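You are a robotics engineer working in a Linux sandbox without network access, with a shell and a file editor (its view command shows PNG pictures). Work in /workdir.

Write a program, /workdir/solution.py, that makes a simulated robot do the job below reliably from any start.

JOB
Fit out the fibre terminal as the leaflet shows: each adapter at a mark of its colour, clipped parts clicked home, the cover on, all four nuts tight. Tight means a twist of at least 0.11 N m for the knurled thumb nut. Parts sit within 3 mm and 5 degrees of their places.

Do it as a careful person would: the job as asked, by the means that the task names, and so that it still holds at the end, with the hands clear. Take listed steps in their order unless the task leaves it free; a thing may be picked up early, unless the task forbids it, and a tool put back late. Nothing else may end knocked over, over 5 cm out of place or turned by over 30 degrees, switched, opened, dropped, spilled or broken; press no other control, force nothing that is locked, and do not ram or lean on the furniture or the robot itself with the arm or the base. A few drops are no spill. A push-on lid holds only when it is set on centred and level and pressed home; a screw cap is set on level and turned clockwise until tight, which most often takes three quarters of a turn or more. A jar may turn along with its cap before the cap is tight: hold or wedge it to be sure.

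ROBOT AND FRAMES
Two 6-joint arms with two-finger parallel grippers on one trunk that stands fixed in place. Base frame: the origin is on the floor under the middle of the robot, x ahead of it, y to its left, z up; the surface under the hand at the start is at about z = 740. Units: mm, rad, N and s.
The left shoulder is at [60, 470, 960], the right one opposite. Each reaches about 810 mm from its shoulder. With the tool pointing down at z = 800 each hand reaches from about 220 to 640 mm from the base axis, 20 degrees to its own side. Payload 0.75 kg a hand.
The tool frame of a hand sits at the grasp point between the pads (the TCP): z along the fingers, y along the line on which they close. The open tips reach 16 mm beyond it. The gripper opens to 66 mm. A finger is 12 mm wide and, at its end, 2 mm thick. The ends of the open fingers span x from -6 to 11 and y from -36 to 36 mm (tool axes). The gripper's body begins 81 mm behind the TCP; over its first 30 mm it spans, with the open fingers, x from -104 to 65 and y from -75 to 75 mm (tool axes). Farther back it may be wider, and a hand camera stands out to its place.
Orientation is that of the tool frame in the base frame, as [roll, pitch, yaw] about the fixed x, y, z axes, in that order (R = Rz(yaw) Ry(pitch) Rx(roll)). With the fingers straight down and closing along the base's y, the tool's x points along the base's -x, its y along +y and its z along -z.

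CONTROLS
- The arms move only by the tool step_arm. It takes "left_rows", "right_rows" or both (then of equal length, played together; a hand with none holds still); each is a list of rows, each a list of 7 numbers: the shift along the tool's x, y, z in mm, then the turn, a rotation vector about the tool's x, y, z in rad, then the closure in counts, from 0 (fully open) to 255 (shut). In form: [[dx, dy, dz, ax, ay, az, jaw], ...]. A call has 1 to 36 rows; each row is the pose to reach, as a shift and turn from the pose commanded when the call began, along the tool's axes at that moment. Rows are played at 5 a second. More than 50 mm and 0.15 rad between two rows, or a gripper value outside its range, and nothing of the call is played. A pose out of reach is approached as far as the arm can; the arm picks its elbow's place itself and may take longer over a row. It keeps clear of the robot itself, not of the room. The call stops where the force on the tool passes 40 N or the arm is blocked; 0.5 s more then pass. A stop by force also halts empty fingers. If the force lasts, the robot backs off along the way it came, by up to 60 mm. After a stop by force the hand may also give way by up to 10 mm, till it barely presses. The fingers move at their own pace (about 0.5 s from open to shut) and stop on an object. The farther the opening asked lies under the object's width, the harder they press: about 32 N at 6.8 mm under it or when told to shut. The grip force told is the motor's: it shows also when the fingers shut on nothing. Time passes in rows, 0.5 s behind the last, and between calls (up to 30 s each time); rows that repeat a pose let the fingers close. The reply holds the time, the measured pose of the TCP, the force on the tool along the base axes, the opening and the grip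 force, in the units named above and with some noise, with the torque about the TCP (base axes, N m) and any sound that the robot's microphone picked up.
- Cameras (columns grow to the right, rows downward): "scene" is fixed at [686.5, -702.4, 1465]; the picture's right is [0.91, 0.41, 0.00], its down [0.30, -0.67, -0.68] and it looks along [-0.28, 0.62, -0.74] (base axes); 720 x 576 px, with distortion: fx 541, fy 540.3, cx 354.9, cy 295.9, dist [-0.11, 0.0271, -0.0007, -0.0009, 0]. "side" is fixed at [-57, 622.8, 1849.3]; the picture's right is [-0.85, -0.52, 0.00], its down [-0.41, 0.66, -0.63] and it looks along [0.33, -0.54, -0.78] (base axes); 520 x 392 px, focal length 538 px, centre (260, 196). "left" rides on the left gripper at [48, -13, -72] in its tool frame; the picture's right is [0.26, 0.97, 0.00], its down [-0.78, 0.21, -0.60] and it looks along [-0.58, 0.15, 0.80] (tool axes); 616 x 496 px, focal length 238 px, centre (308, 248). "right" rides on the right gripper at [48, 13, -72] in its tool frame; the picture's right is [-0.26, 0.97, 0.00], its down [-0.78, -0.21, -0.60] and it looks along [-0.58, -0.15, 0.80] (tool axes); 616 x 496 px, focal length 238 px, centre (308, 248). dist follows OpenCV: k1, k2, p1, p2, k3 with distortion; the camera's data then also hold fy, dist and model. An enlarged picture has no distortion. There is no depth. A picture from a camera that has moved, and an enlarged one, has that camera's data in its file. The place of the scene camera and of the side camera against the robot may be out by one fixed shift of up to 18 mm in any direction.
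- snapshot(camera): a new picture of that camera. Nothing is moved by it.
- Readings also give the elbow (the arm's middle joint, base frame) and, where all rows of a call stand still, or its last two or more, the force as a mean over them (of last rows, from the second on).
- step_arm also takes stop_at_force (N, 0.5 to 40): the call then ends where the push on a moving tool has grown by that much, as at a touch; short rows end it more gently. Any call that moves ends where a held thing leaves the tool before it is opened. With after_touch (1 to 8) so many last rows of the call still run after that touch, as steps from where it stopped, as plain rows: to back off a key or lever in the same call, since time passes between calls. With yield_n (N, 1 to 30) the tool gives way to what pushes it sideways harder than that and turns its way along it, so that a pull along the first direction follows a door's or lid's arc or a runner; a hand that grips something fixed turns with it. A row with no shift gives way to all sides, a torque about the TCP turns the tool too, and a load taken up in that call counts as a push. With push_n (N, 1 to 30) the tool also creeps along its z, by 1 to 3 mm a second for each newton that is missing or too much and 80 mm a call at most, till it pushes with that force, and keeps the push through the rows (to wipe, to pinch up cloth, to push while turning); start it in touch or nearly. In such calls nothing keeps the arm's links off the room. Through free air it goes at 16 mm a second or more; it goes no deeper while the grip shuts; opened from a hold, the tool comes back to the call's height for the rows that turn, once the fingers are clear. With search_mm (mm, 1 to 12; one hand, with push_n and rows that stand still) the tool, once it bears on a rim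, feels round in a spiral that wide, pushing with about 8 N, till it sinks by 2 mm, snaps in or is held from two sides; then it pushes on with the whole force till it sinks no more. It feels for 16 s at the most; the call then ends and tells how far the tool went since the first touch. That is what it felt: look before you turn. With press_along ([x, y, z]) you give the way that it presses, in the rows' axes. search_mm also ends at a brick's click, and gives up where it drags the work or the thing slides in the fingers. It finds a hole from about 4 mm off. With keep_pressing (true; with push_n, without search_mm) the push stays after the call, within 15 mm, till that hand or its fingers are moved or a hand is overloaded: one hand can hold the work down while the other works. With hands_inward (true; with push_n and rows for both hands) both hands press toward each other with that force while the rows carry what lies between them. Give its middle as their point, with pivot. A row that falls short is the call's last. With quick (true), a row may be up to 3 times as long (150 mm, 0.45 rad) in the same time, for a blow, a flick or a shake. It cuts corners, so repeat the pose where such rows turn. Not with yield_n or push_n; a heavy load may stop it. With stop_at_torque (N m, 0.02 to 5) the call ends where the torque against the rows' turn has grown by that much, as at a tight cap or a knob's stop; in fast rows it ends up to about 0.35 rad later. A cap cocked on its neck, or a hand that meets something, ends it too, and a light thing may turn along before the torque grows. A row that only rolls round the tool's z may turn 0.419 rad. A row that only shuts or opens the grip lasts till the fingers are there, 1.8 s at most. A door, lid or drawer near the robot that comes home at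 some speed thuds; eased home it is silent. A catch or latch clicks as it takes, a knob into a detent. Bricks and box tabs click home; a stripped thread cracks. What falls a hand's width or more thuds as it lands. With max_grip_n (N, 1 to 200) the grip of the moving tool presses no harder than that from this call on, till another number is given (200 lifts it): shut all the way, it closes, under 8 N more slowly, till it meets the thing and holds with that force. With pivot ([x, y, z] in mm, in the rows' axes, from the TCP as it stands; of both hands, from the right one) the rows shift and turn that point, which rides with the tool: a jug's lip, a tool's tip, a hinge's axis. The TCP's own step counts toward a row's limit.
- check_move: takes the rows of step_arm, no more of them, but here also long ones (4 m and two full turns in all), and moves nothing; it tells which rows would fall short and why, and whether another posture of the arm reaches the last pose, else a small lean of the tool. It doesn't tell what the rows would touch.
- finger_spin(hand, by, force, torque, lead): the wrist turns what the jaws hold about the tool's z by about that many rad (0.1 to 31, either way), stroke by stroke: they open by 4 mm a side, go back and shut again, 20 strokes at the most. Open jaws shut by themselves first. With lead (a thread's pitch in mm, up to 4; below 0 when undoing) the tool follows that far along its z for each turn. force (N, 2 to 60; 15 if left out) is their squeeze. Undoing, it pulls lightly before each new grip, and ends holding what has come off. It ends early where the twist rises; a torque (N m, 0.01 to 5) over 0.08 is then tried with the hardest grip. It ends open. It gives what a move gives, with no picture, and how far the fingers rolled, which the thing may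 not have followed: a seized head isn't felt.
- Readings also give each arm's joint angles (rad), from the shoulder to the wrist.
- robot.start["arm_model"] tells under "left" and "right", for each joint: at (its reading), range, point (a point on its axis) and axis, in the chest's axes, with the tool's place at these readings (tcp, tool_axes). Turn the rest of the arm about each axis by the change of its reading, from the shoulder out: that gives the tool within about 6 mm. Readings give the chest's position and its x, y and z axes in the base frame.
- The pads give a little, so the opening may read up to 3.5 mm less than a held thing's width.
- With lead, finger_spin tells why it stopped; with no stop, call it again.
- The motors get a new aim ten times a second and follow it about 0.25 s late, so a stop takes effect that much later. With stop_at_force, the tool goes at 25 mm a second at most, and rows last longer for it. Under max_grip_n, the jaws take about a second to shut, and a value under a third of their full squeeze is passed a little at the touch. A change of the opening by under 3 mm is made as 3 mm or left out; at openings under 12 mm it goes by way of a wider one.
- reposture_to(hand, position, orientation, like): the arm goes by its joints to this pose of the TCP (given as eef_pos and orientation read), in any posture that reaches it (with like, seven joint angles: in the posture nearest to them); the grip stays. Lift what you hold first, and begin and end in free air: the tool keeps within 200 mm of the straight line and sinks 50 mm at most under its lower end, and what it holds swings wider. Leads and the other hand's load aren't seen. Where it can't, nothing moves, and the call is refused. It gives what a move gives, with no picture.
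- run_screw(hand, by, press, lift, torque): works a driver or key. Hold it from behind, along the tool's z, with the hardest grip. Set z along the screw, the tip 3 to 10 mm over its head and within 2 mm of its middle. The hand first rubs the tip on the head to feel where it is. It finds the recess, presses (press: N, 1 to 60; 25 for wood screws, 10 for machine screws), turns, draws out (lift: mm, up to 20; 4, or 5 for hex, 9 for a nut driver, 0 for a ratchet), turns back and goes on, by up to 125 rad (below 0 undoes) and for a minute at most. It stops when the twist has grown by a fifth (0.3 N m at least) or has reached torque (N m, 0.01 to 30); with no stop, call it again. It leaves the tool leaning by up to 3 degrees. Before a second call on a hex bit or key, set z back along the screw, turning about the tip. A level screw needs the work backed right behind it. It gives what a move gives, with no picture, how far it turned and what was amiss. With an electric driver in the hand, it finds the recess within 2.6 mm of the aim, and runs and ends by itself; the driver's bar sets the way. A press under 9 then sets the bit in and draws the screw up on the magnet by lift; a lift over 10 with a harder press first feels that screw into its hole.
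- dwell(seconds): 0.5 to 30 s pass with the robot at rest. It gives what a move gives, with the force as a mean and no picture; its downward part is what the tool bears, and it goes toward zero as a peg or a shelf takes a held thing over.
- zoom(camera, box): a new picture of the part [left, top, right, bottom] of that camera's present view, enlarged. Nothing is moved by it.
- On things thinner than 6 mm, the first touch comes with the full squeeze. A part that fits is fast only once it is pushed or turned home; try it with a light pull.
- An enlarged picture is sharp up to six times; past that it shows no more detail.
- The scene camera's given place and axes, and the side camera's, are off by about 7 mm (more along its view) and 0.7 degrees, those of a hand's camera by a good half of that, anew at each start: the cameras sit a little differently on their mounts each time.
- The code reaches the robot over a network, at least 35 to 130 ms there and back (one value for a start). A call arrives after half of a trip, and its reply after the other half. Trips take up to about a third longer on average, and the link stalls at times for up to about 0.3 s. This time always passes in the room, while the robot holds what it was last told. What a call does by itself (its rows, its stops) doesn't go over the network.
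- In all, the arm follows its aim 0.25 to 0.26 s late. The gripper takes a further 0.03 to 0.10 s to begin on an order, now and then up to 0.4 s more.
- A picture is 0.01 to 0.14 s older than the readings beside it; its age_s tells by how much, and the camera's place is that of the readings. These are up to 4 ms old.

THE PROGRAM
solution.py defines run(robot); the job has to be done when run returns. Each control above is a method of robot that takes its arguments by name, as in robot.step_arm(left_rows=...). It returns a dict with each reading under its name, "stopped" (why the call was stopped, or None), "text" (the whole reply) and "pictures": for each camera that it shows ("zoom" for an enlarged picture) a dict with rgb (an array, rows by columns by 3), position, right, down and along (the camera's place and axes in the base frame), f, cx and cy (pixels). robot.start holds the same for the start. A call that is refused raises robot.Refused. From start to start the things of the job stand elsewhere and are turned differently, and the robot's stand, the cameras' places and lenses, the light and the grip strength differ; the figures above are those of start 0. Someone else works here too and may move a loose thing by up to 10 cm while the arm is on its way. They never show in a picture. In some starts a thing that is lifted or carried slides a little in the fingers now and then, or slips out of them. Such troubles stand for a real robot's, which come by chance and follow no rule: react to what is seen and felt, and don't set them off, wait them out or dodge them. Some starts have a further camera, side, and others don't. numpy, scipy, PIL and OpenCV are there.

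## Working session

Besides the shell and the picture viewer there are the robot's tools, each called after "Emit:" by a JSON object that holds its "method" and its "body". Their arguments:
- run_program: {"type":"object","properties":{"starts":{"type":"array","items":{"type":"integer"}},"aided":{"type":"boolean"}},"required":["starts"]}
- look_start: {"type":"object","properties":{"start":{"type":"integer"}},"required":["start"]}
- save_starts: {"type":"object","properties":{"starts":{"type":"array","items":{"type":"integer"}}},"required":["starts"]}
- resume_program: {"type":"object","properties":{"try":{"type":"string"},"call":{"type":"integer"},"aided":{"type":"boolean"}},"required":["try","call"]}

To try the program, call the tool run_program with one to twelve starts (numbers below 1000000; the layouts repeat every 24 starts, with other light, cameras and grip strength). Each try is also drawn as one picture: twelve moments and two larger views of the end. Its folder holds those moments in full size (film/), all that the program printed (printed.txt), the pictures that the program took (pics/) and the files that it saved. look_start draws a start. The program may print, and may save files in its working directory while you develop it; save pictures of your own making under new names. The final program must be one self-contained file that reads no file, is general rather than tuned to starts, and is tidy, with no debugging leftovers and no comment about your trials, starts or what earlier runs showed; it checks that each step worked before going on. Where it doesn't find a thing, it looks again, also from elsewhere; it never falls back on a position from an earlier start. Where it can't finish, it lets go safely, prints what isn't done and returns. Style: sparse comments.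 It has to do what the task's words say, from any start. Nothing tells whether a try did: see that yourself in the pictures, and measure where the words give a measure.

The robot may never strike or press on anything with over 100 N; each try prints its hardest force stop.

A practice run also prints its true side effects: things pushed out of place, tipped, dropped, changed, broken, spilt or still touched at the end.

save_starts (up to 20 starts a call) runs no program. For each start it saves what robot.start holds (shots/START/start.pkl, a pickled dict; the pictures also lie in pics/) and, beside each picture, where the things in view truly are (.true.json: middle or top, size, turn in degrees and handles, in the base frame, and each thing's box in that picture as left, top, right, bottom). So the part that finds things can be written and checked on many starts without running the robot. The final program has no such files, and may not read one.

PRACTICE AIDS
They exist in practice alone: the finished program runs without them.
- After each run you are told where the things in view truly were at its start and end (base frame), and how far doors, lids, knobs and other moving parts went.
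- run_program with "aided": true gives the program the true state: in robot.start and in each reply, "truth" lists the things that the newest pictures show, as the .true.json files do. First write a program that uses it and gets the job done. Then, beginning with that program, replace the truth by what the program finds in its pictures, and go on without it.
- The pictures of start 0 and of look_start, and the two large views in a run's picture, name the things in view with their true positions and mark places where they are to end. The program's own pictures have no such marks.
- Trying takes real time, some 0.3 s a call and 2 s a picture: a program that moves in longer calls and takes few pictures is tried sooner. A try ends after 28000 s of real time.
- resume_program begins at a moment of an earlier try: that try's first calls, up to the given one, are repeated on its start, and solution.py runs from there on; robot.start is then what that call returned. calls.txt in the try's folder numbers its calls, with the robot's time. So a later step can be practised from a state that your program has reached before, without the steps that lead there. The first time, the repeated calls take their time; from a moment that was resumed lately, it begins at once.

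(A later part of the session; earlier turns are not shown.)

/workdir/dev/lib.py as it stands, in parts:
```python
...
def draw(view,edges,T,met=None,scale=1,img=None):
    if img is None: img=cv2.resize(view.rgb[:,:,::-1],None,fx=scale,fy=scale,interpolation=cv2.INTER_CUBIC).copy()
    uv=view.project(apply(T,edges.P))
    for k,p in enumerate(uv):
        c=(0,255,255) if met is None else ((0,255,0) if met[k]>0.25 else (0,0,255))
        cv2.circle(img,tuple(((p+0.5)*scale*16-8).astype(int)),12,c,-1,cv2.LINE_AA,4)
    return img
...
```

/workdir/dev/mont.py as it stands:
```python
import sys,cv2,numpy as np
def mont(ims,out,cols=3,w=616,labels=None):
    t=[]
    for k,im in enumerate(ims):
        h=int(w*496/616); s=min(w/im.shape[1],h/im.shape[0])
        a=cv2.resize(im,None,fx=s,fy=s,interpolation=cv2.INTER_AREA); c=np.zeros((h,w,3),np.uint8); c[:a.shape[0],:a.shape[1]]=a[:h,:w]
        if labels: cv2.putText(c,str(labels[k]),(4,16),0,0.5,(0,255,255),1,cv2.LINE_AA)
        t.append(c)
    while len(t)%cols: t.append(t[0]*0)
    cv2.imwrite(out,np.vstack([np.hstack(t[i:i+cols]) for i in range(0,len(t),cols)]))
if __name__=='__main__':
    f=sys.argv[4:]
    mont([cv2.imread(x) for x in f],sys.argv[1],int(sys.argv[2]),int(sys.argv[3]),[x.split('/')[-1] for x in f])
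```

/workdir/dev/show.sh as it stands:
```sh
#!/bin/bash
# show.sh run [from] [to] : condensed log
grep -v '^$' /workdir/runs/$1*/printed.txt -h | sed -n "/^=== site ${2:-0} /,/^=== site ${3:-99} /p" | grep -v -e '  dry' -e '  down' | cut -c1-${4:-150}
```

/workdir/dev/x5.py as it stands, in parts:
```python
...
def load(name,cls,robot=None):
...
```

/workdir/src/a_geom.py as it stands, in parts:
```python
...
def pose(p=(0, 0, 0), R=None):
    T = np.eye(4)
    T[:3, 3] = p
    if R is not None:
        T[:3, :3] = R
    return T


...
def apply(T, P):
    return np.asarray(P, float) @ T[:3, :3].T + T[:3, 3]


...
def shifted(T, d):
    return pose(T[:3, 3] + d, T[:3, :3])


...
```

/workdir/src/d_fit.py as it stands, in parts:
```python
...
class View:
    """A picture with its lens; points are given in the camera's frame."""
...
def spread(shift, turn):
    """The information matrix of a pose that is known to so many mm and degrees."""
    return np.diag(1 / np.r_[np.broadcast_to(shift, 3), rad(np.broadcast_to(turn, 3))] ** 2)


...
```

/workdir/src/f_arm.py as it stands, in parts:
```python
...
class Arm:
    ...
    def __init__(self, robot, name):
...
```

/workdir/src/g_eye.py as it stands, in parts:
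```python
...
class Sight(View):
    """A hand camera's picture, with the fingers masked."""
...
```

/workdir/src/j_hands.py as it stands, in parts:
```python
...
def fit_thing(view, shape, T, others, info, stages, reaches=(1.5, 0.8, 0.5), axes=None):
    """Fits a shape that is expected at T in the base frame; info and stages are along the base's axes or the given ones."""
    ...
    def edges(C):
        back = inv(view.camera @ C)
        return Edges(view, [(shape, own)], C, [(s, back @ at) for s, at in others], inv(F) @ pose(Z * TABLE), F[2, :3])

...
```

Emit:
{"method": "run_program", "body": {"starts": [3,4,1,5,0,6]}}

```text
start 3: the program ran to its end; ended at 1309 s after 615 calls; force stops 0; side effects: none; picture: runs/031_start3/film.png
truly, at the start (base frame, mm): terminal shell middle [461.0, -176.0, 764.0], turned -91.0 degrees; cable clamp middle [581.0, 45.0, 744.0], turned 78.0 degrees; splice deck middle [483.0, 61.0, 745.0], turned 96.0 degrees; clear terminal cover middle [486.0, -431.0, 757.0], turned 173.0 degrees; blue adapter middle [410.0, -3.0, 745.0], turned -74.0 degrees; blue adapter middle [294.0, -266.0, 745.0], turned 46.0 degrees; green adapter middle [295.0, -133.0, 745.0], turned -126.0 degrees; green adapter middle [313.0, -457.0, 745.0], turned -3.0 degrees; blue adapter middle [278.0, -199.0, 745.0], turned -1.0 degrees; green adapter middle [344.0, -241.0, 745.0], turned 29.0 degrees; cable grommet middle [591.0, -125.0, 746.0], turned 147.0 degrees; cable grommet middle [324.0, -354.0, 746.0], turned 104.0 degrees; fibre spool middle [305.0, 98.0, 748.0], turned 164.0 degrees; fibre spool middle [385.0, 131.0, 748.0], turned 42.0 degrees; splitter module middle [326.0, -12.0, 746.0], turned -2.0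 degrees; knurled thumb nut middle [620.0, -187.0, 747.0], turned 167.0 degrees
truly, at the end (base frame, mm): terminal shell middle [416.0, -203.0, 764.0], turned -109.0 degrees; cable clamp middle [470.0, -162.0, 756.0], turned 71.0 degrees; splice deck middle [483.0, 61.0, 745.0], turned 96.0 degrees; clear terminal cover middle [417.0, -204.0, 779.0], turned -109.0 degrees; blue adapter middle [410.0, -3.0, 745.0], turned -74.0 degrees; blue adapter middle [294.0, -266.0, 745.0], turned 46.0 degrees; green adapter middle [295.0, -133.0, 745.0], turned -126.0 degrees; green adapter middle [313.0, -457.0, 745.0], turned -3.0 degrees; blue adapter middle [278.0, -199.0, 745.0], turned -1.0 degrees; green adapter middle [320.0, -229.0, 745.0], turned -4.0 degrees; cable grommet middle [591.0, -125.0, 746.0], turned 147.0 degrees; cable grommet middle [324.0, -354.0, 746.0], turned 104.0 degrees; fibre spool middle [305.0, 98.0, 748.0], turned 164.0 degrees; fibre spool middle [385.0, 131.0, 748.0], turned 42.0 degrees; splitter module middle [326.0, -12.0, 746.0], turned -2.0 degrees; knurled thumb nut middle [462.0, -186.0, 767.0], turned -150.0 degrees
0.54 -0.39 -1.13] [-4.1 -1.8 17. ]
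   wind 37.86 -0.00 0.18 16.80 [ 0.48 -0.4  -1.15] [-0.2 -0.3 15.5]
  shell 0.68 489 [ 1.25 -2.32 -0.53 -0.06  0.02 -0.18]
  nut 0.90 [-0.9  -0.01  1.26] in tool [ 0.7   0.51 19.27]
   dry [ 1.95  0.12  2.01 -0.01 -0.35  0.27]
   dry [ 0.37  1.33  0.45 -0.23 -0.22 -0.13]
   dry [ 0.25  0.93  0.19 -0.27 -0.08 -0.04]
   wind 38.04 -0.00 0.14 17.50 [ 0.18 -0.12 -0.81] [-1.3 -1.7 18.5]
   wind 38.24 0.06 0.14 16.80 [ 0.16  0.16 -1.82] [-1.4 -1.3 13.3]
   wind 38.43 0.09 0.19 16.80 [ 0.25 -0.13 -2.  ] [ 0.4 -1.7 13.9]
   wind 38.63 0.24 0.20 16.80 [ 0.48 -0.15 -2.08] [-0.6 -1.5 15.3]
   wind 38.83 0.28 0.24 16.80 [ 0.36 -0.33 -2.14] [-1.1 -0.4 11.9]
   wind 39.02 0.31 0.29 17.20 [-0.12 -0.62 -2.51] [-2.4 -1.2 11.6]
   wind 39.23 0.20 0.19 17.80 [-0.29 -0.66 -3.43] [ 0.8 -0.1 10.8]
  shell 0.62 847 [ 0.71 -0.3  -0.12  0.44 -0.2  -0.5 ]
  shell 0.65 813 [ 0.55 -0.74 -0.41  0.1   0.05 -0.02]
  seat 0.95 [ 0.06  0.28  1.51 -0.06 -0.62  0.02]
END real 1955.01

start 4: the simulator could not run this start; take another

start 1: the simulator could not run this start; take another

start 5: the program ran to its end; ended at 1247 s after 575 calls; force stops 0; side effects: none; picture: runs/031_start5/film.png
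truly, at the start (base frame, mm): terminal shell middle [410.0, -120.0, 764.0], turned -90.0 degrees; cable clamp middle [582.0, 135.0, 744.0], turned -89.0 degrees; splice deck middle [371.0, 122.0, 745.0], turned -154.0 degrees; clear terminal cover middle [400.0, -346.0, 757.0], turned -1.0 degrees; blue adapter middle [253.0, 67.0, 745.0], turned 2.0 degrees; blue adapter middle [231.0, -161.0, 745.0], turned -107.0 degrees; green adapter middle [266.0, -29.0, 745.0], turned -130.0 degrees; green adapter middle [239.0, -264.0, 745.0], turned 94.0 degrees; blue adapter middle [254.0, -213.0, 745.0], turned -84.0 degrees; green adapter middle [303.0, -151.0, 745.0], turned 123.0 degrees; cable grommet middle [270.0, -100.0, 746.0], turned 37.0 degrees; cable grommet middle [313.0, -206.0, 746.0], turned -105.0 degrees; fibre spool middle [279.0, 243.0, 748.0], turned -73.0 degrees; fibre spool middle [480.0, 210.0, 748.0], turned 53.0 degrees; splitter module middle [364.0, 41.0, 746.0], turned 177.0 degrees; knurled thumb nut middle [528.0, 42.0, 747.0], turned -124.0 degrees
truly, at the end (base frame, mm): terminal shell middle [372.0, -67.0, 764.0], turned -159.0 degrees; cable clamp middle [439.0, -82.0, 756.0], turned -160.0 degrees; splice deck middle [371.0, 122.0, 745.0], turned -154.0 degrees; clear terminal cover middle [373.0, -66.0, 779.0], turned 21.0 degrees; blue adapter middle [253.0, 67.0, 745.0], turned 2.0 degrees; blue adapter middle [231.0, -161.0, 745.0], turned -107.0 degrees; green adapter middle [263.0, -20.0, 745.0], turned -125.0 degrees; green adapter middle [239.0, -264.0, 745.0], turned 94.0 degrees; blue adapter middle [254.0, -213.0, 745.0], turned -84.0 degrees; green adapter middle [242.0, -103.0, 745.0], turned -169.0 degrees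; cable grommet middle [243.0, -49.0, 746.0], turned 63.0 degrees; cable grommet middle [257.0, -166.0, 746.0], turned -81.0 degrees; fibre spool middle [279.0, 243.0, 748.0], turned -73.0 degrees; fibre spool middle [480.0, 210.0, 748.0], turned 53.0 degrees; splitter module middle [364.0, 41.0, 746.0], turned 177.0 degrees; knurled thumb nut middle [528.0, 42.0, 747.0], turned -124.0 degrees
1.26 -0.18  0.01 -0.13]
   wind 37.06 0.10 0.17 17.10 [0.62 0.02 0.02] [ 1.  -0.6 13.1]
   wind 37.26 0.15 0.19 17.10 [ 0.37 -0.06  0.1 ] [-1.7 -5.9 12.7]
   wind 37.46 0.14 0.17 17.10 [ 0.5   0.17 -0.11] [-1.8 -3.3 11.8]
   wind 37.65 0.08 0.20 17.10 [ 0.54 -0.05 -0.21] [-1.3 -3.6 11. ]
   wind 37.86 0.07 0.11 17.10 [ 0.29  0.02 -0.31] [-1.7 -2.9 13. ]
   wind 38.05 0.13 0.19 17.10 [ 0.64  0.03 -0.11] [-0.8 -4.1 13.5]
   wind 38.25 0.19 0.20 17.10 [ 0.52  0.11 -0.02] [-1.  -3.2 13. ]
   wind 38.45 0.25 0.16 17.10 [ 0.49  0.01 -0.23] [-1.2 -2.9 12.3]
   wind 38.64 0.39 0.27 17.10 [ 0.51  0.12 -0.33] [ 1.5  0.9 14.7]
   wind 38.84 0.41 0.29 17.50 [ 0.87  0.17 -0.63] [ 2.3  2.2 14.5]
   wind 39.04 0.34 0.25 17.90 [ 0.95  0.18 -1.55] [ 3.4  3.5 11.9]
   wind 39.24 0.18 0.21 17.50 [ 0.27 -0.06 -1.98] [1.1 0.8 9.6]
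  shell 0.58 538 [-1.56  4.07 -1.08 -0.7  -0.12 -2.34]
  shell 0.66 571 [-1.09 -0.3   0.37 -0.26  0.39  0.01]
  seat 0.96 [ 0.07  0.13  1.19 -0.35 -0.33 -0.23]
END real 1909.68

start 0: the simulator could not run this start; take another

start 6: the simulator could not run this start; take another
```

```bash
cd /workdir; ls runs | tail -8; for d in runs/031*; do echo $d; ls $d | tr '\n' ' '; grep -v '^$' $d/printed.txt | tail -2 | cut -c1-150; done; free -m; df -h /workdir | tail -1; uptime
```

```text
030_start3
030_start4
031_start0
031_start1
031_start3
031_start4
031_start5
031_start6
runs/031_start0
pics printed.txt solution.py first [0.9, 0.61]
cal [0.89, 0.87, 0.86, 0.9, 0.89, 0.88, 0.86, 0.89]
runs/031_start1
pics printed.txt solution.py first [0.94, 0.62]
cal [0.89, 0.88, 0.82, 0.87, 0.84, 0.85, 0.92, 0.82]
runs/031_start3
calls.txt dbg film film.png pics printed.txt s11.pkl s12.pkl s13.pkl s17.pkl s18.pkl s19.pkl solution.py   seat 0.95 [ 0.06  0.28  1.51 -0.06 -0.62  0.02]
END real 1955.01
runs/031_start4
pics printed.txt solution.py first [0.53, 0.81, 0.54, 0.8]
cal [0.94, 0.85, 0.83, 0.88, 0.86, 0.85, 0.82, 0.86]
runs/031_start5
calls.txt dbg film film.png pics printed.txt s11.pkl s12.pkl s13.pkl s17.pkl s18.pkl s19.pkl solution.py   seat 0.96 [ 0.07  0.13  1.19 -0.35 -0.33 -0.23]
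END real 1909.68
runs/031_start6
pics printed.txt solution.py first [0.63, 0.85, 0.21, 0.19]
cal [0.88, 0.79, 0.82, 0.75, 0.75, 0.8]
               total        used        free      shared  buff/cache   available
Mem:            3984         353        3605          13         247        3630
Swap:              0           0           0
/dev/vda        252G  2.9G   79G   4% /
 16:19:46 up  4:33,  0 users,  load average: 0.19, 0.58, 2.91
```

```bash
cd /workdir; dev/show.sh 031_start3 11 99 120 | grep -v -e '^   F' -e '^  held' -e '^  opening' -e '^pick' -e '^carry' -e '^  nut' | awk '!/wind/ || NR%1==0' | cut -c1-100 | head -190
```

```text
=== site 11 clamp call 86 t 277.80 real 916.42
  let go 13.20 33.30 [-3.74  0.57  1.07  1.43  1.71]
  shell 0.86 576 [-0.27 -0.58 -0.21 -0.05 -0.12  0.03]
  tap [-0.94 -0.36  9.24] entry 14 [-3.8 -2.4  2.7] []
  let go 12.90 33.00 [-3.18  5.71  9.18  9.22  9.25]
  shell 0.89 713 [ 0.16 -0.39  0.13  0.    0.06  0.03]
  seat 0.95 [-0.21  0.1  -0.94  1.39  1.26  0.13]
=== site 12 nut call 126 t 378.60 real 996.13
  shell 0.89 561 [-0.01  0.02  0.02 -0.01 -0.06 -0.01]
  tap [-1.12  0.06  3.85] entry 6.00 [-3.4 -2.4  4.5] []
spin 2.89 [-0.8  -1.   -0.54] F [3.  2.  7.5] twist 0.18 0.15 17.50
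spin 8.48 [ 1.24 -0.21  0.19] F [-5.  -4.3 -0.5] twist 0.17 0.13 17.80
spin 14.06 [-0.73 -0.36  0.2 ] F [ 3.6  3.1 -0.2] twist 0.12 0.16 17.80
spin 19.65 [-0.97 -0.08 -0.67] F [-0.1  0.2  0. ] twist 0.10 0.11 17.80
spin 25.24 [-0.36 -0.37 -0.58] F [3.1 3.4 0.4] twist 0.05 0.05 17.50
spin 30.82 [-0.39 -0.33 -0.15] F [-1.6 -1.1  0.2] twist 0.15 0.14 17.20
spin 36.42 [ 0.81 -0.14  0.06] F [ 1.3  0.5 -0.3] twist 0.12 0.08 16.80
Trying again: the nut is not on its stud
  at call 205
Trying again: the nut is not on its stud
  at call 207
Trying again: the nut is not on its stud
  at call 209
Trying again: the nut is not on its stud
  at call 211
GAVE UP the nut is not on its stud
=== site 13 nut call 211 t 540.60 real 1140.12
  let go 17.20 43.20 [5.38 5.39 5.39 5.4  5.4 ]
  shell 0.81 578 [-0.35  4.16 -0.53 -0.19 -0.02  2.32]
  tap [-1.24 -0.42  4.95] entry 6.00 [-1.4 -1.2  7.7] []
spin 3.00 [-1.28 -1.72 -0.71] F [-3.2 -1.4  8.3] twist 0.15 0.16 17.80
spin 8.59 [1.26 0.25 0.03] F [-0.4 -0.1  0.5] twist 0.19 0.14 17.50
spin 14.17 [-0.17 -2.19  0.01] F [-3.6 -3.5  0.1] twist 0.16 0.18 16.80
spin 19.76 [ 0.3  -0.5  -0.15] F [ 0.6 -0.7  0.7] twist 0.10 0.09 16.80
spin 25.34 [-0.8  -0.67 -0.12] F [ 0.4  0.  -0.5] twist 0.14 0.13 16.80
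spin 30.93 [-0.55 -1.26 -0.74] F [-0.1  0.4  0.1] twist 0.13 0.14 16.80
spin 36.51 [-0.68 -1.24 -0.67] F [-0.5 -1.4  0.9] twist 0.15 0.16 16.80
   wind 36.70 0.02 0.16 17.80 [ 0.35 -0.01 -0.17] [-7.  -4.7 12.6]
   wind 36.90 0.01 0.12 17.80 [ 0.33  0.21 -0.09] [-7.2 -5.  12.7]
   wind 37.10 0.07 0.13 17.80 [ 0.43  0.3  -0.16] [-2.  -1.8 11.5]
   wind 37.29 0.02 0.14 17.80 [ 0.5   0.27 -0.12] [-6.  -3.9 12.1]
   wind 37.49 -0.01 0.14 17.80 [ 0.66  0.27 -0.22] [-4.1 -3.  12.9]
   wind 37.69 0.04 0.11 17.80 [ 0.76  0.43 -0.38] [-4.6 -4.3 11.4]
   wind 37.89 0.05 0.12 17.80 [ 0.9   0.43 -0.32] [ 0.1 -0.8 12.9]
   wind 38.09 0.04 0.15 17.80 [ 0.98  0.27 -0.46] [ 1.5  0.8 12.6]
   wind 38.29 0.06 0.15 17.50 [ 1.1   0.29 -0.67] [ 1.9  0.3 11.3]
   wind 38.48 0.09 0.16 16.80 [ 1.38  0.19 -1.34] [ 3.2  0.  11.5]
   wind 38.69 0.18 0.16 16.80 [ 1.68  0.14 -1.42] [ 4.3  2.2 11.6]
   wind 38.87 0.23 0.27 16.80 [ 1.46 -0.2  -1.52] [ 6.1  2.7 10.7]
   wind 39.07 0.33 0.28 16.80 [ 1.53 -0.53 -1.65] [ 5.7  2.4 11.7]
  shell 0.20 1055 [-2.73  9.1  -2.86  0.66  1.03 -7.78]
  dev trouble the shell is not where it should be
  shell 0.41 1006 [-13.76  -5.74  -0.55   0.06   0.04 -19.9 ]
Trying again: the shell is not where it should be
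  at call 315
first [0.52, 0.89, 0.25]
  shell 0.82 1099 [-0.24 -0.21 -0.46  0.25 -0.06  0.09]
   wind 39.26 0.21 0.20 16.80 [-0.42  0.27 -0.45] [-3.4 -3.6 11.3]
   wind 39.45 0.29 0.24 17.20 [-0.42  0.27 -1.13] [-6.  -3.7 12.7]
   wind 39.65 0.21 0.22 17.80 [-0.4   0.8  -1.86] [-2.  -2.1  9.9]
   wind 39.86 0.10 0.13 17.80 [-0.13  0.43 -2.37] [-3.8 -3.  10.4]
  shell 0.75 741 [-0.01 -0.77 -0.18 -0.13  0.08 -0.33]
  shell 0.80 796 [ 0.18 -0.58  0.22  0.09 -0.04 -0.05]
  seat 0.96 [ 0.09  0.09  0.55 -0.24 -0.77  0.02]
=== site 17 cover call 334 t 775.70 real 1374.35
  shell 0.73 563 [ 0.14  0.12 -0.34 -0.02 -0.03 -0.04]
  tap [0.58 0.14 6.83] entry 12.60 [-1.  -1.9  2. ] []
  let go 15.50 40.90 [17.84 17.84 17.84 17.84 20.14]
  shell 0.70 831 [ 0.41  0.17  0.01  0.03  0.25 -0.19]
  seat 0.73 [-1.3   0.36 -0.9   0.54  0.06 -0.1 ]
=== site 18 nut call 353 t 810.00 real 1407.37
  let go 16.80 42.90 [6.02 6.03 6.04 6.05 6.06]
  shell 0.68 713 [-0.06 -0.35  0.28 -0.57 -0.04  0.19]
  tap [-1.14 -0.82  6.36] entry 7.30 [-5.7 -5.4  2.2] []
  tap2 [-1.35  0.22  4.96]
spin 3.28 [-0.65 -2.52 -0.77] F [-12.9 -12.4   8.2] twist 0.13 0.13 16.80
spin 8.86 [-1.3   1.38 -0.34] F [0.1 0.1 0.9] twist 0.14 0.16 16.80
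spin 14.45 [-1.4   0.84 -0.13] F [-8.7 -8.2  0.5] twist 0.08 0.15 16.80
spin 20.03 [-0.87 -0.24 -0.33] F [-4.6 -3.1 -0.1] twist 0.11 0.16 16.80
spin 25.63 [-1.78  0.18 -0.26] F [-4.6 -4.2  0.5] twist 0.13 0.14 16.80
spin 31.21 [-0.47 -0.45 -0.4 ] F [-3.2 -2.9 -0.4] twist 0.11 0.15 16.80
spin 36.80 [-0.29  0.61  0.64] F [-1.1 -1.3 -0.3] twist 0.10 0.14 16.80
   wind 36.99 0.06 0.14 17.50 [ 0.06 -0.07 -0.2 ] [ 6.4  6.5 13.8]
   wind 37.19 0.01 0.13 17.50 [-0.06  0.48 -0.27] [-5.6 -5.3 10.9]
   wind 37.39 -0.02 0.09 17.50 [-0.17  0.78 -0.16] [-0.8 -0.8 10.4]
   wind 37.59 0.05 0.15 17.50 [ 0.14  0.97 -0.15] [-2.6 -2.4 11.1]
   wind 37.79 0.04 0.08 17.50 [ 0.19  1.14 -0.2 ] [-2.8 -3.3  9.7]
   wind 37.99 0.05 0.08 17.50 [ 0.37  1.1  -0.37] [-2.  -1.7 11. ]
   wind 38.19 0.03 0.09 17.50 [ 0.56  1.27 -0.41] [ 0.8  1.7 11. ]
   wind 38.39 0.07 0.13 17.50 [ 0.71  1.71 -0.48] [ 2.8  4.1 10. ]
   wind 38.58 0.01 0.15 17.20 [ 0.6   1.73 -1.  ] [ 0.4  0.6 11. ]
   wind 38.78 0.12 0.21 16.80 [ 0.87  1.69 -1.12] [ 4.8  4.8 10.9]
   wind 38.98 0.15 0.18 16.80 [ 0.99  1.84 -1.23] [ 3.4  3.5 10.6]
   wind 39.18 0.24 0.20 16.80 [ 1.25  1.83 -1.22] [ 4.1  3.4 10. ]
   wind 39.38 0.33 0.19 16.80 [ 1.48  1.73 -1.42] [ 5.5  4.8 10.2]
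  shell 0.62 1108 [-2.63  4.02  0.33  0.29 -0.15  2.34]
  shell 0.64 1073 [-0.39  1.36 -0.09 -0.3   0.15 -0.01]
  seat 0.96 [-0.12 -0.24  0.23 -0.05  0.17 -0.05]
=== site 19 nut call 473 t 1040.30 real 1658.79
  let go 17.80 43.60 [4.6 4.6 4.6 4.6 4.6]
  shell 0.86 601 [ 0.22  0.5  -0.28 -0.13 -0.05  0.01]
  tap [1.71 1.56 7.9 ] entry 7.30 [-3.5 -2.1  9.4] []
  tap2 [1.87 1.68 7.73]
  shell 0.84 679 [ 0.17 -0.14  0.41  0.07  0.15 -0.02]
  tap [-0.15 -0.31  5.53] entry 7.30 [-0.6  0.6  5.4] []
spin 0.45 [-0.3   0.29 -0.18] F [-1.8 -0.2  6.9] twist 0.09 0.14 17.80
spin 6.04 [ 0.01 -0.26 -0.03] F [-0.6 -0.1  0. ] twist 0.12 0.20 17.20
spin 11.63 [ 1.25 -2.54 -0.03] F [ 0.  -1.6 -1.5] twist 0.10 0.16 16.80
spin 17.22 [ 1.3  -3.1   0.02] F [-2.3 -1.7  0.3] twist 0.16 0.16 16.80
spin 22.80 [-1.14 -0.18 -0.14] F [-1.   0.7 -0.5] twist 0.10 0.20 17.20
spin 28.39 [ 1.64 -2.75  0.16] F [ 0.4 -0.7  0.8] twist 0.16 0.14 17.20
spin 33.98 [-0.7  -0.99 -0.29] F [-0.6 -1.1 -0.5] twist 0.18 0.16 17.50
spin 36.88 [0.29 1.12 0.25] F [-2.8 -0.6 -0.1] twist 0.15 0.21 17.80
   wind 37.07 -0.03 0.11 17.20 [ 0.3  -0.06 -0.61] [-2.3 -1.7 16.6]
   wind 37.26 0.02 0.17 16.80 [ 0.32 -0.03 -1.02] [-1.  -2.1 17.9]
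   wind 37.47 0.03 0.11 16.80 [ 0.37 -0.15 -1.08] [-1.2 -0.7 18.2]
   wind 37.65 0.11 0.21 16.80 [ 0.54 -0.39 -1.13] [-4.1 -1.8 17. ]
   wind 37.86 -0.00 0.18 16.80 [ 0.48 -0.4  -1.15] [-0.2 -0.3 15.5]
  shell 0.68 489 [ 1.25 -2.32 -0.53 -0.06  0.02 -0.18]
   wind 38.04 -0.00 0.14 17.50 [ 0.18 -0.12 -0.81] [-1.3 -1.7 18.5]
   wind 38.24 0.06 0.14 16.80 [ 0.16  0.16 -1.82] [-1.4 -1.3 13.3]
   wind 38.43 0.09 0.19 16.80 [ 0.25 -0.13 -2.  ] [ 0.4 -1.7 13.9]
   wind 38.63 0.24 0.20 16.80 [ 0.48 -0.15 -2.08] [-0.6 -1.5 15.3]
   wind 38.83 0.28 0.24 16.80 [ 0.36 -0.33 -2.14] [-1.1 -0.4 11.9]
   wind 39.02 0.31 0.29 17.20 [-0.12 -0.62 -2.51] [-2.4 -1.2 11.6]
   wind 39.23 0.20 0.19 17.80 [-0.29 -0.66 -3.43] [ 0.8 -0.1 10.8]
  shell 0.62 847 [ 0.71 -0.3  -0.12  0.44 -0.2  -0.5 ]
  shell 0.65 813 [ 0.55 -0.74 -0.41  0.1   0.05 -0.02]
  seat 0.95 [ 0.06  0.28  1.51 -0.06 -0.62  0.02]
END real 1955.01
```

```bash
cd /workdir/runs/031_start3/dbg; python3 - <<'E'
import pickle,glob
for f in sorted(glob.glob('*.pkl'))[:46]:
    d=pickle.load(open(f,'rb')); print(d['n'],d['tag'],'%.2f'%d['support'],end=' | ')
E
```

```text
1 sight shell 0.88 | 2 shell 0.88 | 3 sight clamp 0.98 | 4 sight clamp 0.96 | 5 shell 0.86 | 6 held clamp 0.88 | 7 shell 0.89 | 8 seat clamp 0.95 | 9 sight nut 0.89 | 10 shell 0.89 | 11 held nut 0.93 | 12 nut 0.86 | 13 nut 0.88 | 14 nut 0.90 | 15 nut 0.89 | 16 nut 0.89 | 17 nut 0.90 | 18 nut 0.31 | 19 nut 0.32 | 20 nut 0.30 | 21 nut 0.32 | 22 sight nut 0.89 | 23 sight nut 0.84 | 24 shell 0.81 | 25 held nut 0.96 | 26 nut 0.91 | 27 nut 0.89 | 28 nut 0.88 | 29 nut 0.90 | 30 nut 0.90 | 31 nut 0.92 | 32 nut 0.89 | 33 shell 0.20 | 34 shell 0.41 | 35 shell 0.82 | 36 nut 0.89 | 37 shell 0.75 | 38 shell 0.80 | 39 seat nut 0.96 | 40 sight cover 0.99 | 41 shell 0.73 | 42 held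 cover 0.81 | 43 shell 0.70 | 44 seat cover 0.73 | 45 sight nut 0.89 | 46 sight nut 0.91 | 
```

```bash
cd /workdir; dev/show.sh 031_start5 11 99 120 | grep -v -e '^   F' -e '^  held' -e '^  opening' -e '^pick' -e '^carry' -e '^  nut' -e 'let go' -e '^spin' | awk '/wind/{printf "%s/%s/%s ", $2,$3,$5; next}{print}' | cut -c1-420
```

```text
=== site 11 clamp call 105 t 350.60 real 984.49
Trying again: the clamp lies a little differently
  at call 123
  shell 0.87 587 [-0.18 -0.58  0.13 -0.07 -0.11 -0.04]
  tap [ 0.15 -0.67 13.53] entry 14 [-1.7 -1.1  6.3] []
  tap2 [0.42 0.61 9.84]
  shell 0.85 752 [ 0.44 -0.62 -0.04  0.03  0.02  0.02]
  seat 0.96 [-0.47  0.23 -0.95  0.57  1.88 -0.01]
=== site 12 nut call 144 t 434.90 real 1050.96
  shell 0.85 560 [ 0.55 -0.17 -0.26 -0.07  0.2   0.05]
  tap [-1.52 -2.24  6.14] entry 6.00 [-3.1 -3.9  7. ] []
  tap2 [-1.5  -2.2   6.11]
  shell 0.85 557 [-0.41 -0.31  0.22 -0.02  0.04  0.01]
  tap [-2.64 -0.79  6.44] entry 6.00 [3.3 2.8 6.7] []
  tap2 [-2.79 -0.91  6.38]
  shell 0.85 553 [ 0.15  0.1  -0.19 -0.05 -0.06  0.  ]
  tap [-2.18 -0.58  4.34] entry 6.00 [4.5 4.4 6.3] []
Trying again: the nut is not on its stud
  at call 237
Trying again: the nut is not on its stud
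  at call 239
Trying again: the nut is not on its stud
  at call 241
Trying again: the nut is not on its stud
  at call 243
GAVE UP the nut is not on its stud
=== site 13 nut call 243 t 619.90 real 1223.77
  shell 0.76 603 [-1.6  -2.12 -0.25 -0.1   0.09 -2.68]
  tap [-3.13 -1.76  7.17] entry 6.00 [2.5 1.3 4.1] []
  tap2 [-3.12 -1.76  7.08]
  shell 0.77 553 [-0.05  0.32 -0.16 -0.05  0.14  0.1 ]
  tap [0.69 0.4  5.1 ] entry 6.00 [-2.4 -3.6  8. ] []
  tap2 [0.66 0.32 5.1 ]
  shell 0.82 525 [ 1.26 -2.    0.05  0.01 -0.01  1.48]
  tap [-0.53  0.17  4.77] entry 6.00 [-2.1 -2.5  8.7] []
36.87/0.08/17.80 37.07/0.08/17.80 37.27/0.03/17.80 37.47/0.00/17.80 37.67/0.08/17.80 37.86/0.08/17.80 38.06/0.05/17.80 38.26/0.06/17.80 38.46/0.06/17.80 38.66/0.08/17.80 38.86/-0.01/17.80   shell 0.11 948 [ 0.28  1.15 -0.76 -0.06 -0.18 -0.16]
  dev trouble the shell is not where it should be
39.05/0.08/17.80 39.25/0.10/17.80 39.44/0.12/17.80 39.64/0.17/17.80 39.83/0.13/17.50 40.04/0.14/16.80 40.23/0.27/16.70 40.43/0.31/16.80 40.62/0.50/16.90 40.82/0.43/17.60   shell 0.12 881 [-10.12   4.24   0.79  -0.11   0.29   5.78]
  dev trouble the shell is not where it should be
  shell 0.12 1031 [-33.04  23.22  -3.93   0.09   0.09   1.34]
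Trying again: the shell is not where it should be
  at call 377
first [0.44, 0.86, 0.48, 0.86, 0.12]
  shell 0.78 838 [ 0.95 -1.39 -0.62 -0.06 -0.35  0.02]
41.00/0.30/16.80 41.19/0.35/17.50 41.39/0.32/17.90 41.60/0.11/17.50   shell 0.82 745 [-0.77  0.47 -0.03 -0.14  0.18 -0.05]
  shell 0.83 854 [-0.13  0.13 -0.05 -0.05  0.01  0.09]
  seat 0.90 [ 0.04  0.13  0.62 -0.7  -0.79 -0.05]
=== site 17 cover call 397 t 894.30 real 1509.48
  shell 0.70 631 [ 0.37  0.39 -0.04 -0.04  0.08  0.04]
  tap [-0.84  0.46  8.68] entry 12.60 [-0.3 -0.3  1.5] []
  shell 0.62 863 [-0.01 -0.28 -0.04  0.45  0.29  0.02]
  seat 0.91 [-0.63 -0.24  0.96 -0.14 -0.31  0.12]
=== site 18 nut call 421 t 937.90 real 1555.63
Trying again: there is no place for the shell within reach
  at call 421
Trying again: there is no place for the shell within reach
  at call 421
Trying again: there is no place for the shell within reach
  at call 421
Trying again: there is no place for the shell within reach
  at call 421
GAVE UP there is no place for the shell within reach
=== site 19 nut call 421 t 937.90 real 1589.14
  shell 0.65 925 [-0.66  1.07  0.84  0.71 -0.36 -0.08]
  tap [-0.23 -2.02  6.83] entry 7.30 [-0.8 -1.8  7.4] []
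  tap2 [-0.14 -2.09  6.79]
  shell 0.66 936 [ 0.17 -0.21 -0.24  0.09 -0.04  0.03]
  tap [ 1.04 -2.67  7.21] entry 7.30 [2.5 1.  8.6] []
  tap2 [ 0.99 -2.7   7.23]
  shell 0.67 929 [-0.23 -0.09  0.27 -0.02 -0.02  0.01]
  tap [ 0.57 -1.36  6.93] entry 7.30 [-2.2 -2.8  8.8] []
  tap2 [ 0.6  -1.51  6.82]
  shell 0.69 935 [ 0.25  0.19 -0.1  -0.   -0.02 -0.  ]
  tap [ 0.62 -1.98  7.2 ] entry 7.30 [0.3 2.3 7.6] []
  tap2 [ 0.66 -2.13  7.09]
  shell 0.66 939 [ 0.09 -0.16 -0.01  0.02 -0.01  0.01]
  tap [ 0.24 -1.01  7.2 ] entry 7.30 [1.7 2.5 5.7] []
  tap2 [ 0.36 -1.    7.21]
  shell 0.64 931 [-0.39  0.02  0.11 -0.01  0.02 -0.02]
  tap [0.18 0.86 5.03] entry 7.30 [-2.9 -5.8  8. ] []
37.06/0.10/17.10 37.26/0.15/17.10 37.46/0.14/17.10 37.65/0.08/17.10 37.86/0.07/17.10 38.05/0.13/17.10 38.25/0.19/17.10 38.45/0.25/17.10 38.64/0.39/17.10 38.84/0.41/17.50 39.04/0.34/17.90 39.24/0.18/17.50   shell 0.58 538 [-1.56  4.07 -1.08 -0.7  -0.12 -2.34]
  shell 0.66 571 [-1.09 -0.3   0.37 -0.26  0.39  0.01]
  seat 0.96 [ 0.07  0.13  1.19 -0.35 -0.33 -0.23]
END real 1909.68
```

```bash
cd /workdir/runs/031_start3/dbg; python3 /workdir/dev/mont.py /workdir/pics/m.png 4 400 017.jpg 018.jpg 024.jpg 026.jpg 029.jpg 031.jpg 032.jpg 033.jpg; cd /workdir; dev/show.sh 031_start5 12 17 120 | grep -e '^spin' -e '^  nut' -e '===' | cut -c1-110
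```

```text
=== site 12 nut call 144 t 434.90 real 1050.96
spin 3.10 [-0.67 -2.85 -0.61] F [ 0.4 -0.4  9.8] twist 0.13 0.09 17.80
  nut 0.89 [ 0.4   2.4  -0.31] in tool [-0.27 -1.08 18.7 ]
spin 8.69 [0.06 1.55 0.62] F [ 3.1  1.8 -0.8] twist 0.14 0.17 17.60
  nut 0.89 [-0.51  2.53 -0.21] in tool [ 1.31 -1.43 23.98]
spin 14.27 [-0.96  0.11 -0.63] F [-4.4 -5.3 -1. ] twist 0.13 0.15 17.10
  nut 0.88 [-2.25  1.7  -0.32] in tool [-0.04 -0.72 24.86]
spin 19.86 [-0.25 -0.43  0.04] F [-4.5 -5.6  0.1] twist 0.07 0.13 16.60
  nut 0.87 [ 0.47 -0.27 -0.16] in tool [-0.75 -0.06 26.  ]
spin 25.44 [ 0.22  0.36 -0.37] F [-0.8 -0.4 -0.5] twist 0.13 0.18 16.80
  nut 0.88 [-0.7   1.4  -0.29] in tool [ 1.35 -1.37 24.82]
spin 31.03 [-1.16  0.43 -0.58] F [3.5 2.7 0.5] twist 0.12 0.14 16.60
  nut 0.87 [-2.98  0.73 -0.32] in tool [-0.37 -0.11 23.65]
spin 36.61 [-0.06  0.22  0.49] F [-3.2 -5.4  0.3] twist 0.16 0.20 16.60
=== site 13 nut call 243 t 619.90 real 1223.77
spin 3.15 [-1.4  -4.38 -0.57] F [ 0.  -2.6 11.2] twist 0.17 0.11 16.80
  nut 0.82 [0.13 1.25 1.02] in tool [-0.65 -0.37 15.76]
spin 8.74 [0.69 1.4  0.14] F [ 2.9  2.3 -0.7] twist 0.10 0.17 16.80
  nut 0.88 [-0.52  1.87  0.8 ] in tool [ 0.27  0.12 23.65]
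spin 14.33 [-0.28 -0.55  0.1 ] F [-1.8 -1.3 -0.1] twist 0.17 0.16 17.10
  nut 0.89 [-1.19 -0.58  0.48] in tool [-0.54  0.15 25.45]
spin 19.92 [-1.3   0.64 -0.09] F [ 1.3 -0.4  0.4] twist 0.04 0.15 16.70
  nut 0.88 [-1.24  0.3   0.39] in tool [-0.38  0.46 23.87]
spin 25.51 [-1.02 -0.83 -0.07] F [ 2.5  2.6 -0.9] twist 0.13 0.15 17.20
  nut 0.85 [-2.23 -0.45 -0.13] in tool [-1.71 -0.31 23.35]
spin 31.10 [-0.58  0.11 -0.33] F [ 0.2 -0.4  0.8] twist 0.14 0.16 17.50
  nut 0.86 [0.08 1.38 0.4 ] in tool [ 1.21 -0.82 23.46]
spin 36.68 [-0.29  0.32 -0.39] F [ 0.9 -0.3  0.2] twist 0.08 0.11 17.70
  nut 0.92 [0.45 0.56 1.04] in tool [-0.69 -2.13 23.42]
  nut 0.91 [1.6  0.93 1.31] in tool [-1.64  0.27 20.18]
  nut 0.87 [ 0.81 -0.3   0.24] in tool [-3.1   1.84 46.94]
=== site 17 cover call 397 t 894.30 real 1509.48
```

View /workdir/pics/m.png

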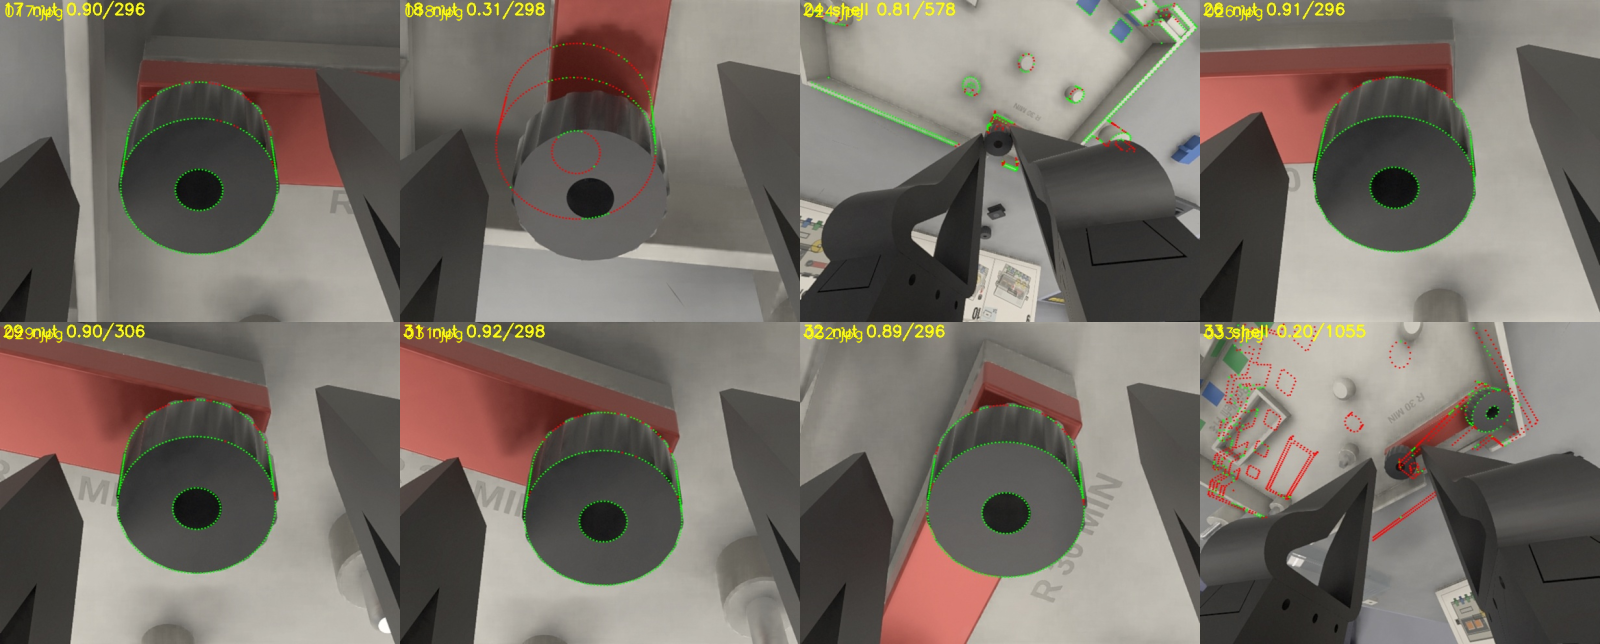

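```bash
cd /workdir/dev; sed -n 1,30p t25.py | head -30; cat > t30.py <<'E'
from lib import *
def getpic(f):
    d=pickle.load(open(f,'rb'))
    v=Sight.__new__(Sight); View.__init__(v,dict(rgb=cv2.imdecode(d['png'],1),f=d['f'],cx=d['c'][0]+.5,cy=d['c'][1]+.5))
    v.blind=np.unpackbits(d['blind'])[:v.blind.size].reshape(v.blind.shape)>0
    v.tool,v.camera,v.opening=d['tool'],d['camera'],d['opening']; v.eye=v.camera[:3,3]
    return v,d
if __name__=='__main__':
  for run,ns in (('031_start3',range(12,20)),('031_start5',range(10,30))):
    for n in ns:
        v,d=getpic('/workdir/runs/%s/dbg/%03d.pkl'%(run,n))
        if d['tag']!='nut': continue
        best=None
        for dx in (-6,0,6):
            for dy in (-6,0,6):
                f=fit_thing(v,NUT,shifted(d['world'],np.array([dx,dy,0])),[],spread((6,6,0.5),0.5),(((3,3,.5),.1,.001,1.4),((.8,.8,.3),.1,.001,.6)))
                if best is None or f.support>best.support: best=f
                if d['support']>0.8: break
            if d['support']>0.8: best=Fit(None,d['support']); best.world=d['world']; break
        print(run,n,'%.2f'%d['support'],d['world'][:3,3],'%.2f'%best.support,best.world[:3,3],'tool',apply(v.tool,Z*23.3),apply(inv(v.tool),best.world[:3,3]))
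E
python3 t30.py
```

```text
from x6 import *
import json
from PIL import Image
def getpic(p):
    d=json.load(open(p.replace('.png','.json'))); d['rgb']=np.array(Image.open(p).convert('RGB')); return d
if __name__=='__main__':
    P='/workdir/runs/022_start3/pics/'
    ims=[]
    for f,boxes in (('202',[(100,215,220,345),(410,130,530,260)]),('218',[(200,30,320,160),(290,320,410,450)]),('224',[(175,10,315,140)]),('266',[(150,0,470,496)])):
        im=cv2.imread(P+f+'_zoom.png')
        for b in boxes:
            c=im[b[1]:b[3],b[0]:b[2]]; c=(255*(c/255.)**.7).astype(np.uint8)
            ims.append(cv2.resize(c,(int(c.shape[1]*600/c.shape[0]),600),interpolation=cv2.INTER_CUBIC))
    w=max(sum(i.shape[1] for i in ims[:3]),sum(i.shape[1] for i in ims[3:]))
    rows=[np.hstack(r+[np.zeros((600,w-sum(i.shape[1] for i in r),3),np.uint8)]) for r in (ims[:3],ims[3:])]
    cv2.imwrite('/tmp/m.png',np.vstack(rows))
031_start3 12 0.86 [ 480.   -133.44  763.74] 0.86 [ 480.   -133.44  763.74] tool [ 479.66 -134.05  759.5 ] [ 0.49 -0.52 19.07]
031_start3 13 0.88 [ 480.49 -132.18  763.01] 0.88 [ 480.49 -132.18  763.01] tool [ 479.45 -134.13  762.84] [ 1.62 -1.51 23.12]
031_start3 14 0.90 [ 479.48 -132.48  762.21] 0.90 [ 479.48 -132.48  762.21] tool [ 478.12 -134.73  763.93] [ 2.02 -1.69 25.  ]
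031_start3 15 0.89 [ 477.84 -131.95  761.57] 0.89 [ 477.84 -131.95  761.57] tool [ 478.43 -134.15  764.05] [ 0.15 -2.28 25.77]
031_start3 16 0.89 [ 476.71 -131.67  760.96] 0.89 [ 476.71 -131.67  760.96] tool [ 476.53 -133.21  762.3 ] [ 0.68 -1.4  24.64]
031_start3 17 0.90 [ 475.84 -132.16  759.81] 0.90 [ 475.84 -132.16  759.81] tool [ 476.6  -132.07  762.3 ] [-0.74 -0.16 25.79]
031_start3 18 0.31 [ 478.53 -136.28  758.82] 0.34 [ 478.44 -136.17  758.52] tool [ 474.81 -132.77  759.69] [ 4.56 -2.01 24.44]
031_start3 19 0.32 [ 478.61 -136.21  758.77] 0.35 [ 478.5  -135.86  758.2 ] tool [ 474.93 -132.65  759.8 ] [ 4.36 -2.02 24.87]
031_start5 18 0.89 [407.52 -52.28 763.72] 0.89 [407.52 -52.28 763.72] tool [408.31 -53.06 759.12] [-0.27 -1.08 18.7 ]
031_start5 19 0.89 [407.01 -49.75 763.11] 0.89 [407.01 -49.75 763.11] tool [406.61 -51.64 763.81] [ 1.31 -1.43 23.98]
031_start5 20 0.88 [404.76 -48.05 762.29] 0.88 [404.76 -48.05 762.29] tool [405.16 -48.64 763.85] [-0.04 -0.72 24.86]
031_start5 21 0.87 [405.23 -48.31 761.73] 0.87 [405.23 -48.31 761.73] tool [405.89 -47.99 764.43] [-0.75 -0.06 26.  ]
031_start5 22 0.88 [404.53 -46.91 760.89] 0.88 [404.53 -46.91 760.89] tool [404.07 -48.77 762.42] [ 1.35 -1.37 24.82]
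031_start5 23 0.87 [401.55 -46.18 760.16] 0.87 [401.55 -46.18 760.16] tool [401.92 -46.08 760.51] [-0.37 -0.11 23.65]
031_start5 24 0.43 [406.6  -50.54 759.55] 0.45 [406.5  -50.12 758.99] tool [402.97 -46.06 761.69] [ 5.35 -0.58 26.02]
031_start5 25 0.43 [406.35 -50.4  759.22] 0.45 [406.31 -50.32 758.99] tool [402.99 -45.92 761.91] [ 5.5  -0.22 26.24]
031_start5 26 0.43 [406.47 -50.29 759.22] 0.47 [406.48 -50.13 758.9 ] tool [403.11 -45.69 762.12] [ 5.56 -0.23 26.54]
031_start5 27 0.46 [406.36 -50.26 759.34] 0.48 [406.28 -50.01 758.96] tool [403.03 -45.47 762.33] [ 5.57 -0.08 26.68]
```

```bash
cd /workdir/dev; cat > t31.py <<'E'
from t30 import *
ims=[]
for run,n,at in (('031_start3',18,(475.5,-132,759.5)),('031_start5',24,(401.5,-46,759.8))):
    v,d=getpic('/workdir/runs/%s/dbg/%03d.pkl'%(run,n))
    f=fit_thing(v,NUT,pose(at),[],spread((6,6,0.5),0.5),(),(2,1,.5))
    print(f.support,f.world[:3,3])
    im=draw(v,f.edges[0],f.T,f.met,scale=1.4); ims.append(im)
cv2.imwrite('/workdir/pics/m.png',np.hstack(ims))
E
python3 t31.py
```

```text
0.79917288823291 [ 476.2  -130.51  759.24]
0.7531061186675191 [402.59 -45.51 759.62]
```

View /workdir/pics/m.png

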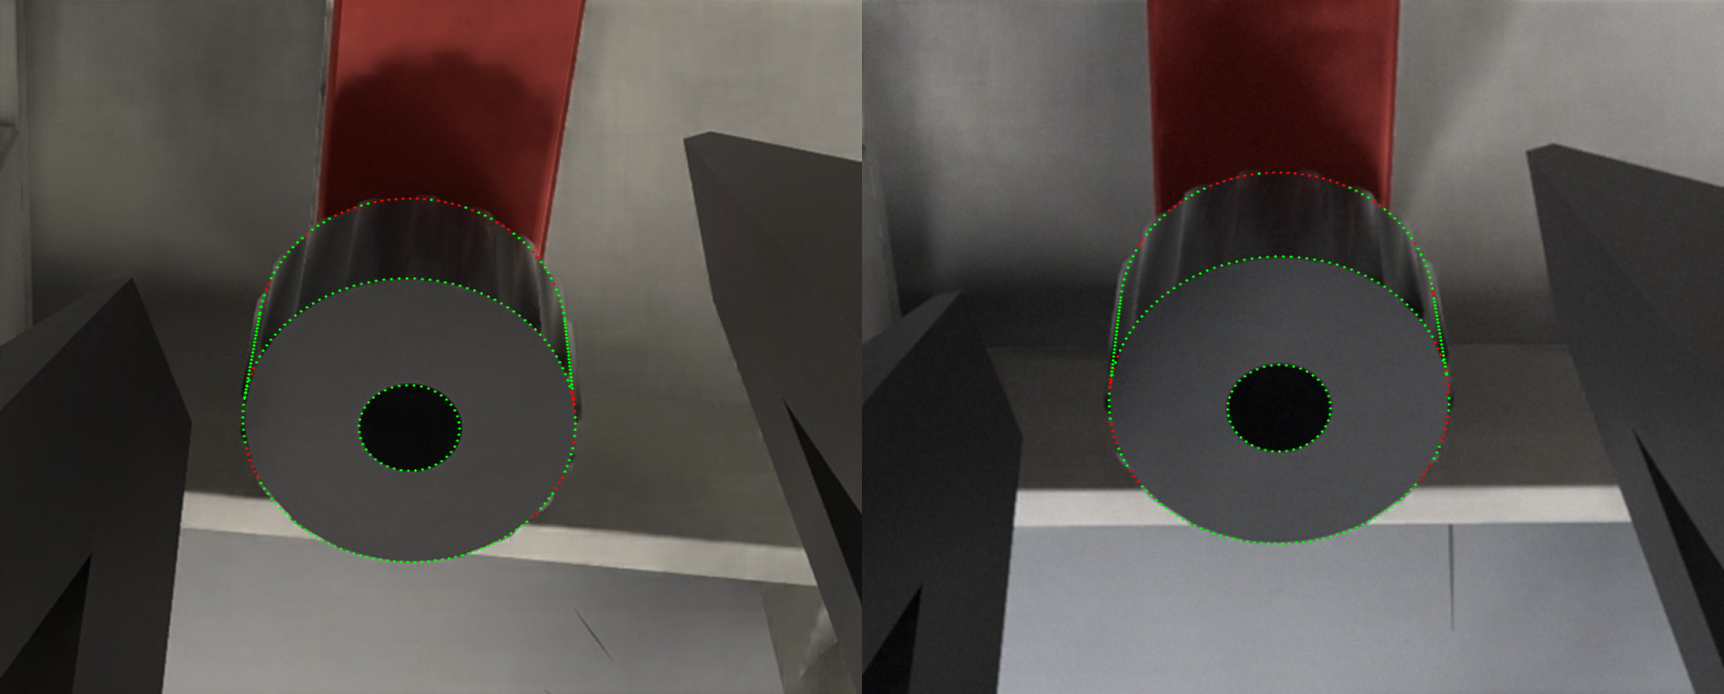

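```bash
dmesg 2>/dev/null | grep -i -e oom -e killed | tail -5; ps aux --sort=-rss | head -5 | cut -c1-160; cd /workdir; du -sh runs; ls -la --time-style=full-iso runs/031_start0/pics | tail -3; ls -la --time-style=full-iso runs/031_start0/pics | head -5; ls -la --time-style=full-iso runs/031_start3/pics | awk '{print $7,$9}' | grep png | sed -n '1p;5p;10p;15p;20p;25p;30p;40p'
```

```text
USER       PID %CPU %MEM    VSZ   RSS TTY      STAT START   TIME COMMAND
root         1  0.5  0.3  66360 13808 ?        S<Ll 11:46   1:26 /process_api --firecracker-init --addr 0.0.0.0:2024 --max-ws-buffer-size 32768 --block-local-co
agent    26025  0.0  0.1   7112  4232 ?        R    16:21   0:00 ps aux --sort=-rss
agent      445  0.0  0.0   5996  3420 ?        Ss   11:46   0:00 bash /dev/fd/3
1.4G	runs
-rw-r--r-- 1 agent agent 432045 1970-01-01 00:00:00.000000000 +0000 060_left.png
-rw-r--r-- 1 agent agent    195 1970-01-01 00:00:00.000000000 +0000 064_left.json
-rw-r--r-- 1 agent agent 451145 1970-01-01 00:00:00.000000000 +0000 064_left.png
total 9304
drwxr-xr-x 2 agent agent   4096 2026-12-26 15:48:45.953530931 +0000 .
drwxr-xr-x 4 agent agent   4096 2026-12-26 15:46:24.548266793 +0000 ..
-rw-r--r-- 1 agent agent    195 1970-01-01 00:00:00.000000000 +0000 000_left.json
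-rw-r--r-- 1 agent agent 450927 1970-01-01 00:00:00.000000000 +0000 000_left.png
00:00:00.000000000 000_left.png
00:00:00.000000000 008_right.png
00:00:00.000000000 025_right.png
00:00:00.000000000 049_left.png
00:00:00.000000000 062_left.png
00:00:00.000000000 078_zoom.png
00:00:00.000000000 090_zoom.png
00:00:00.000000000 143_zoom.png
```

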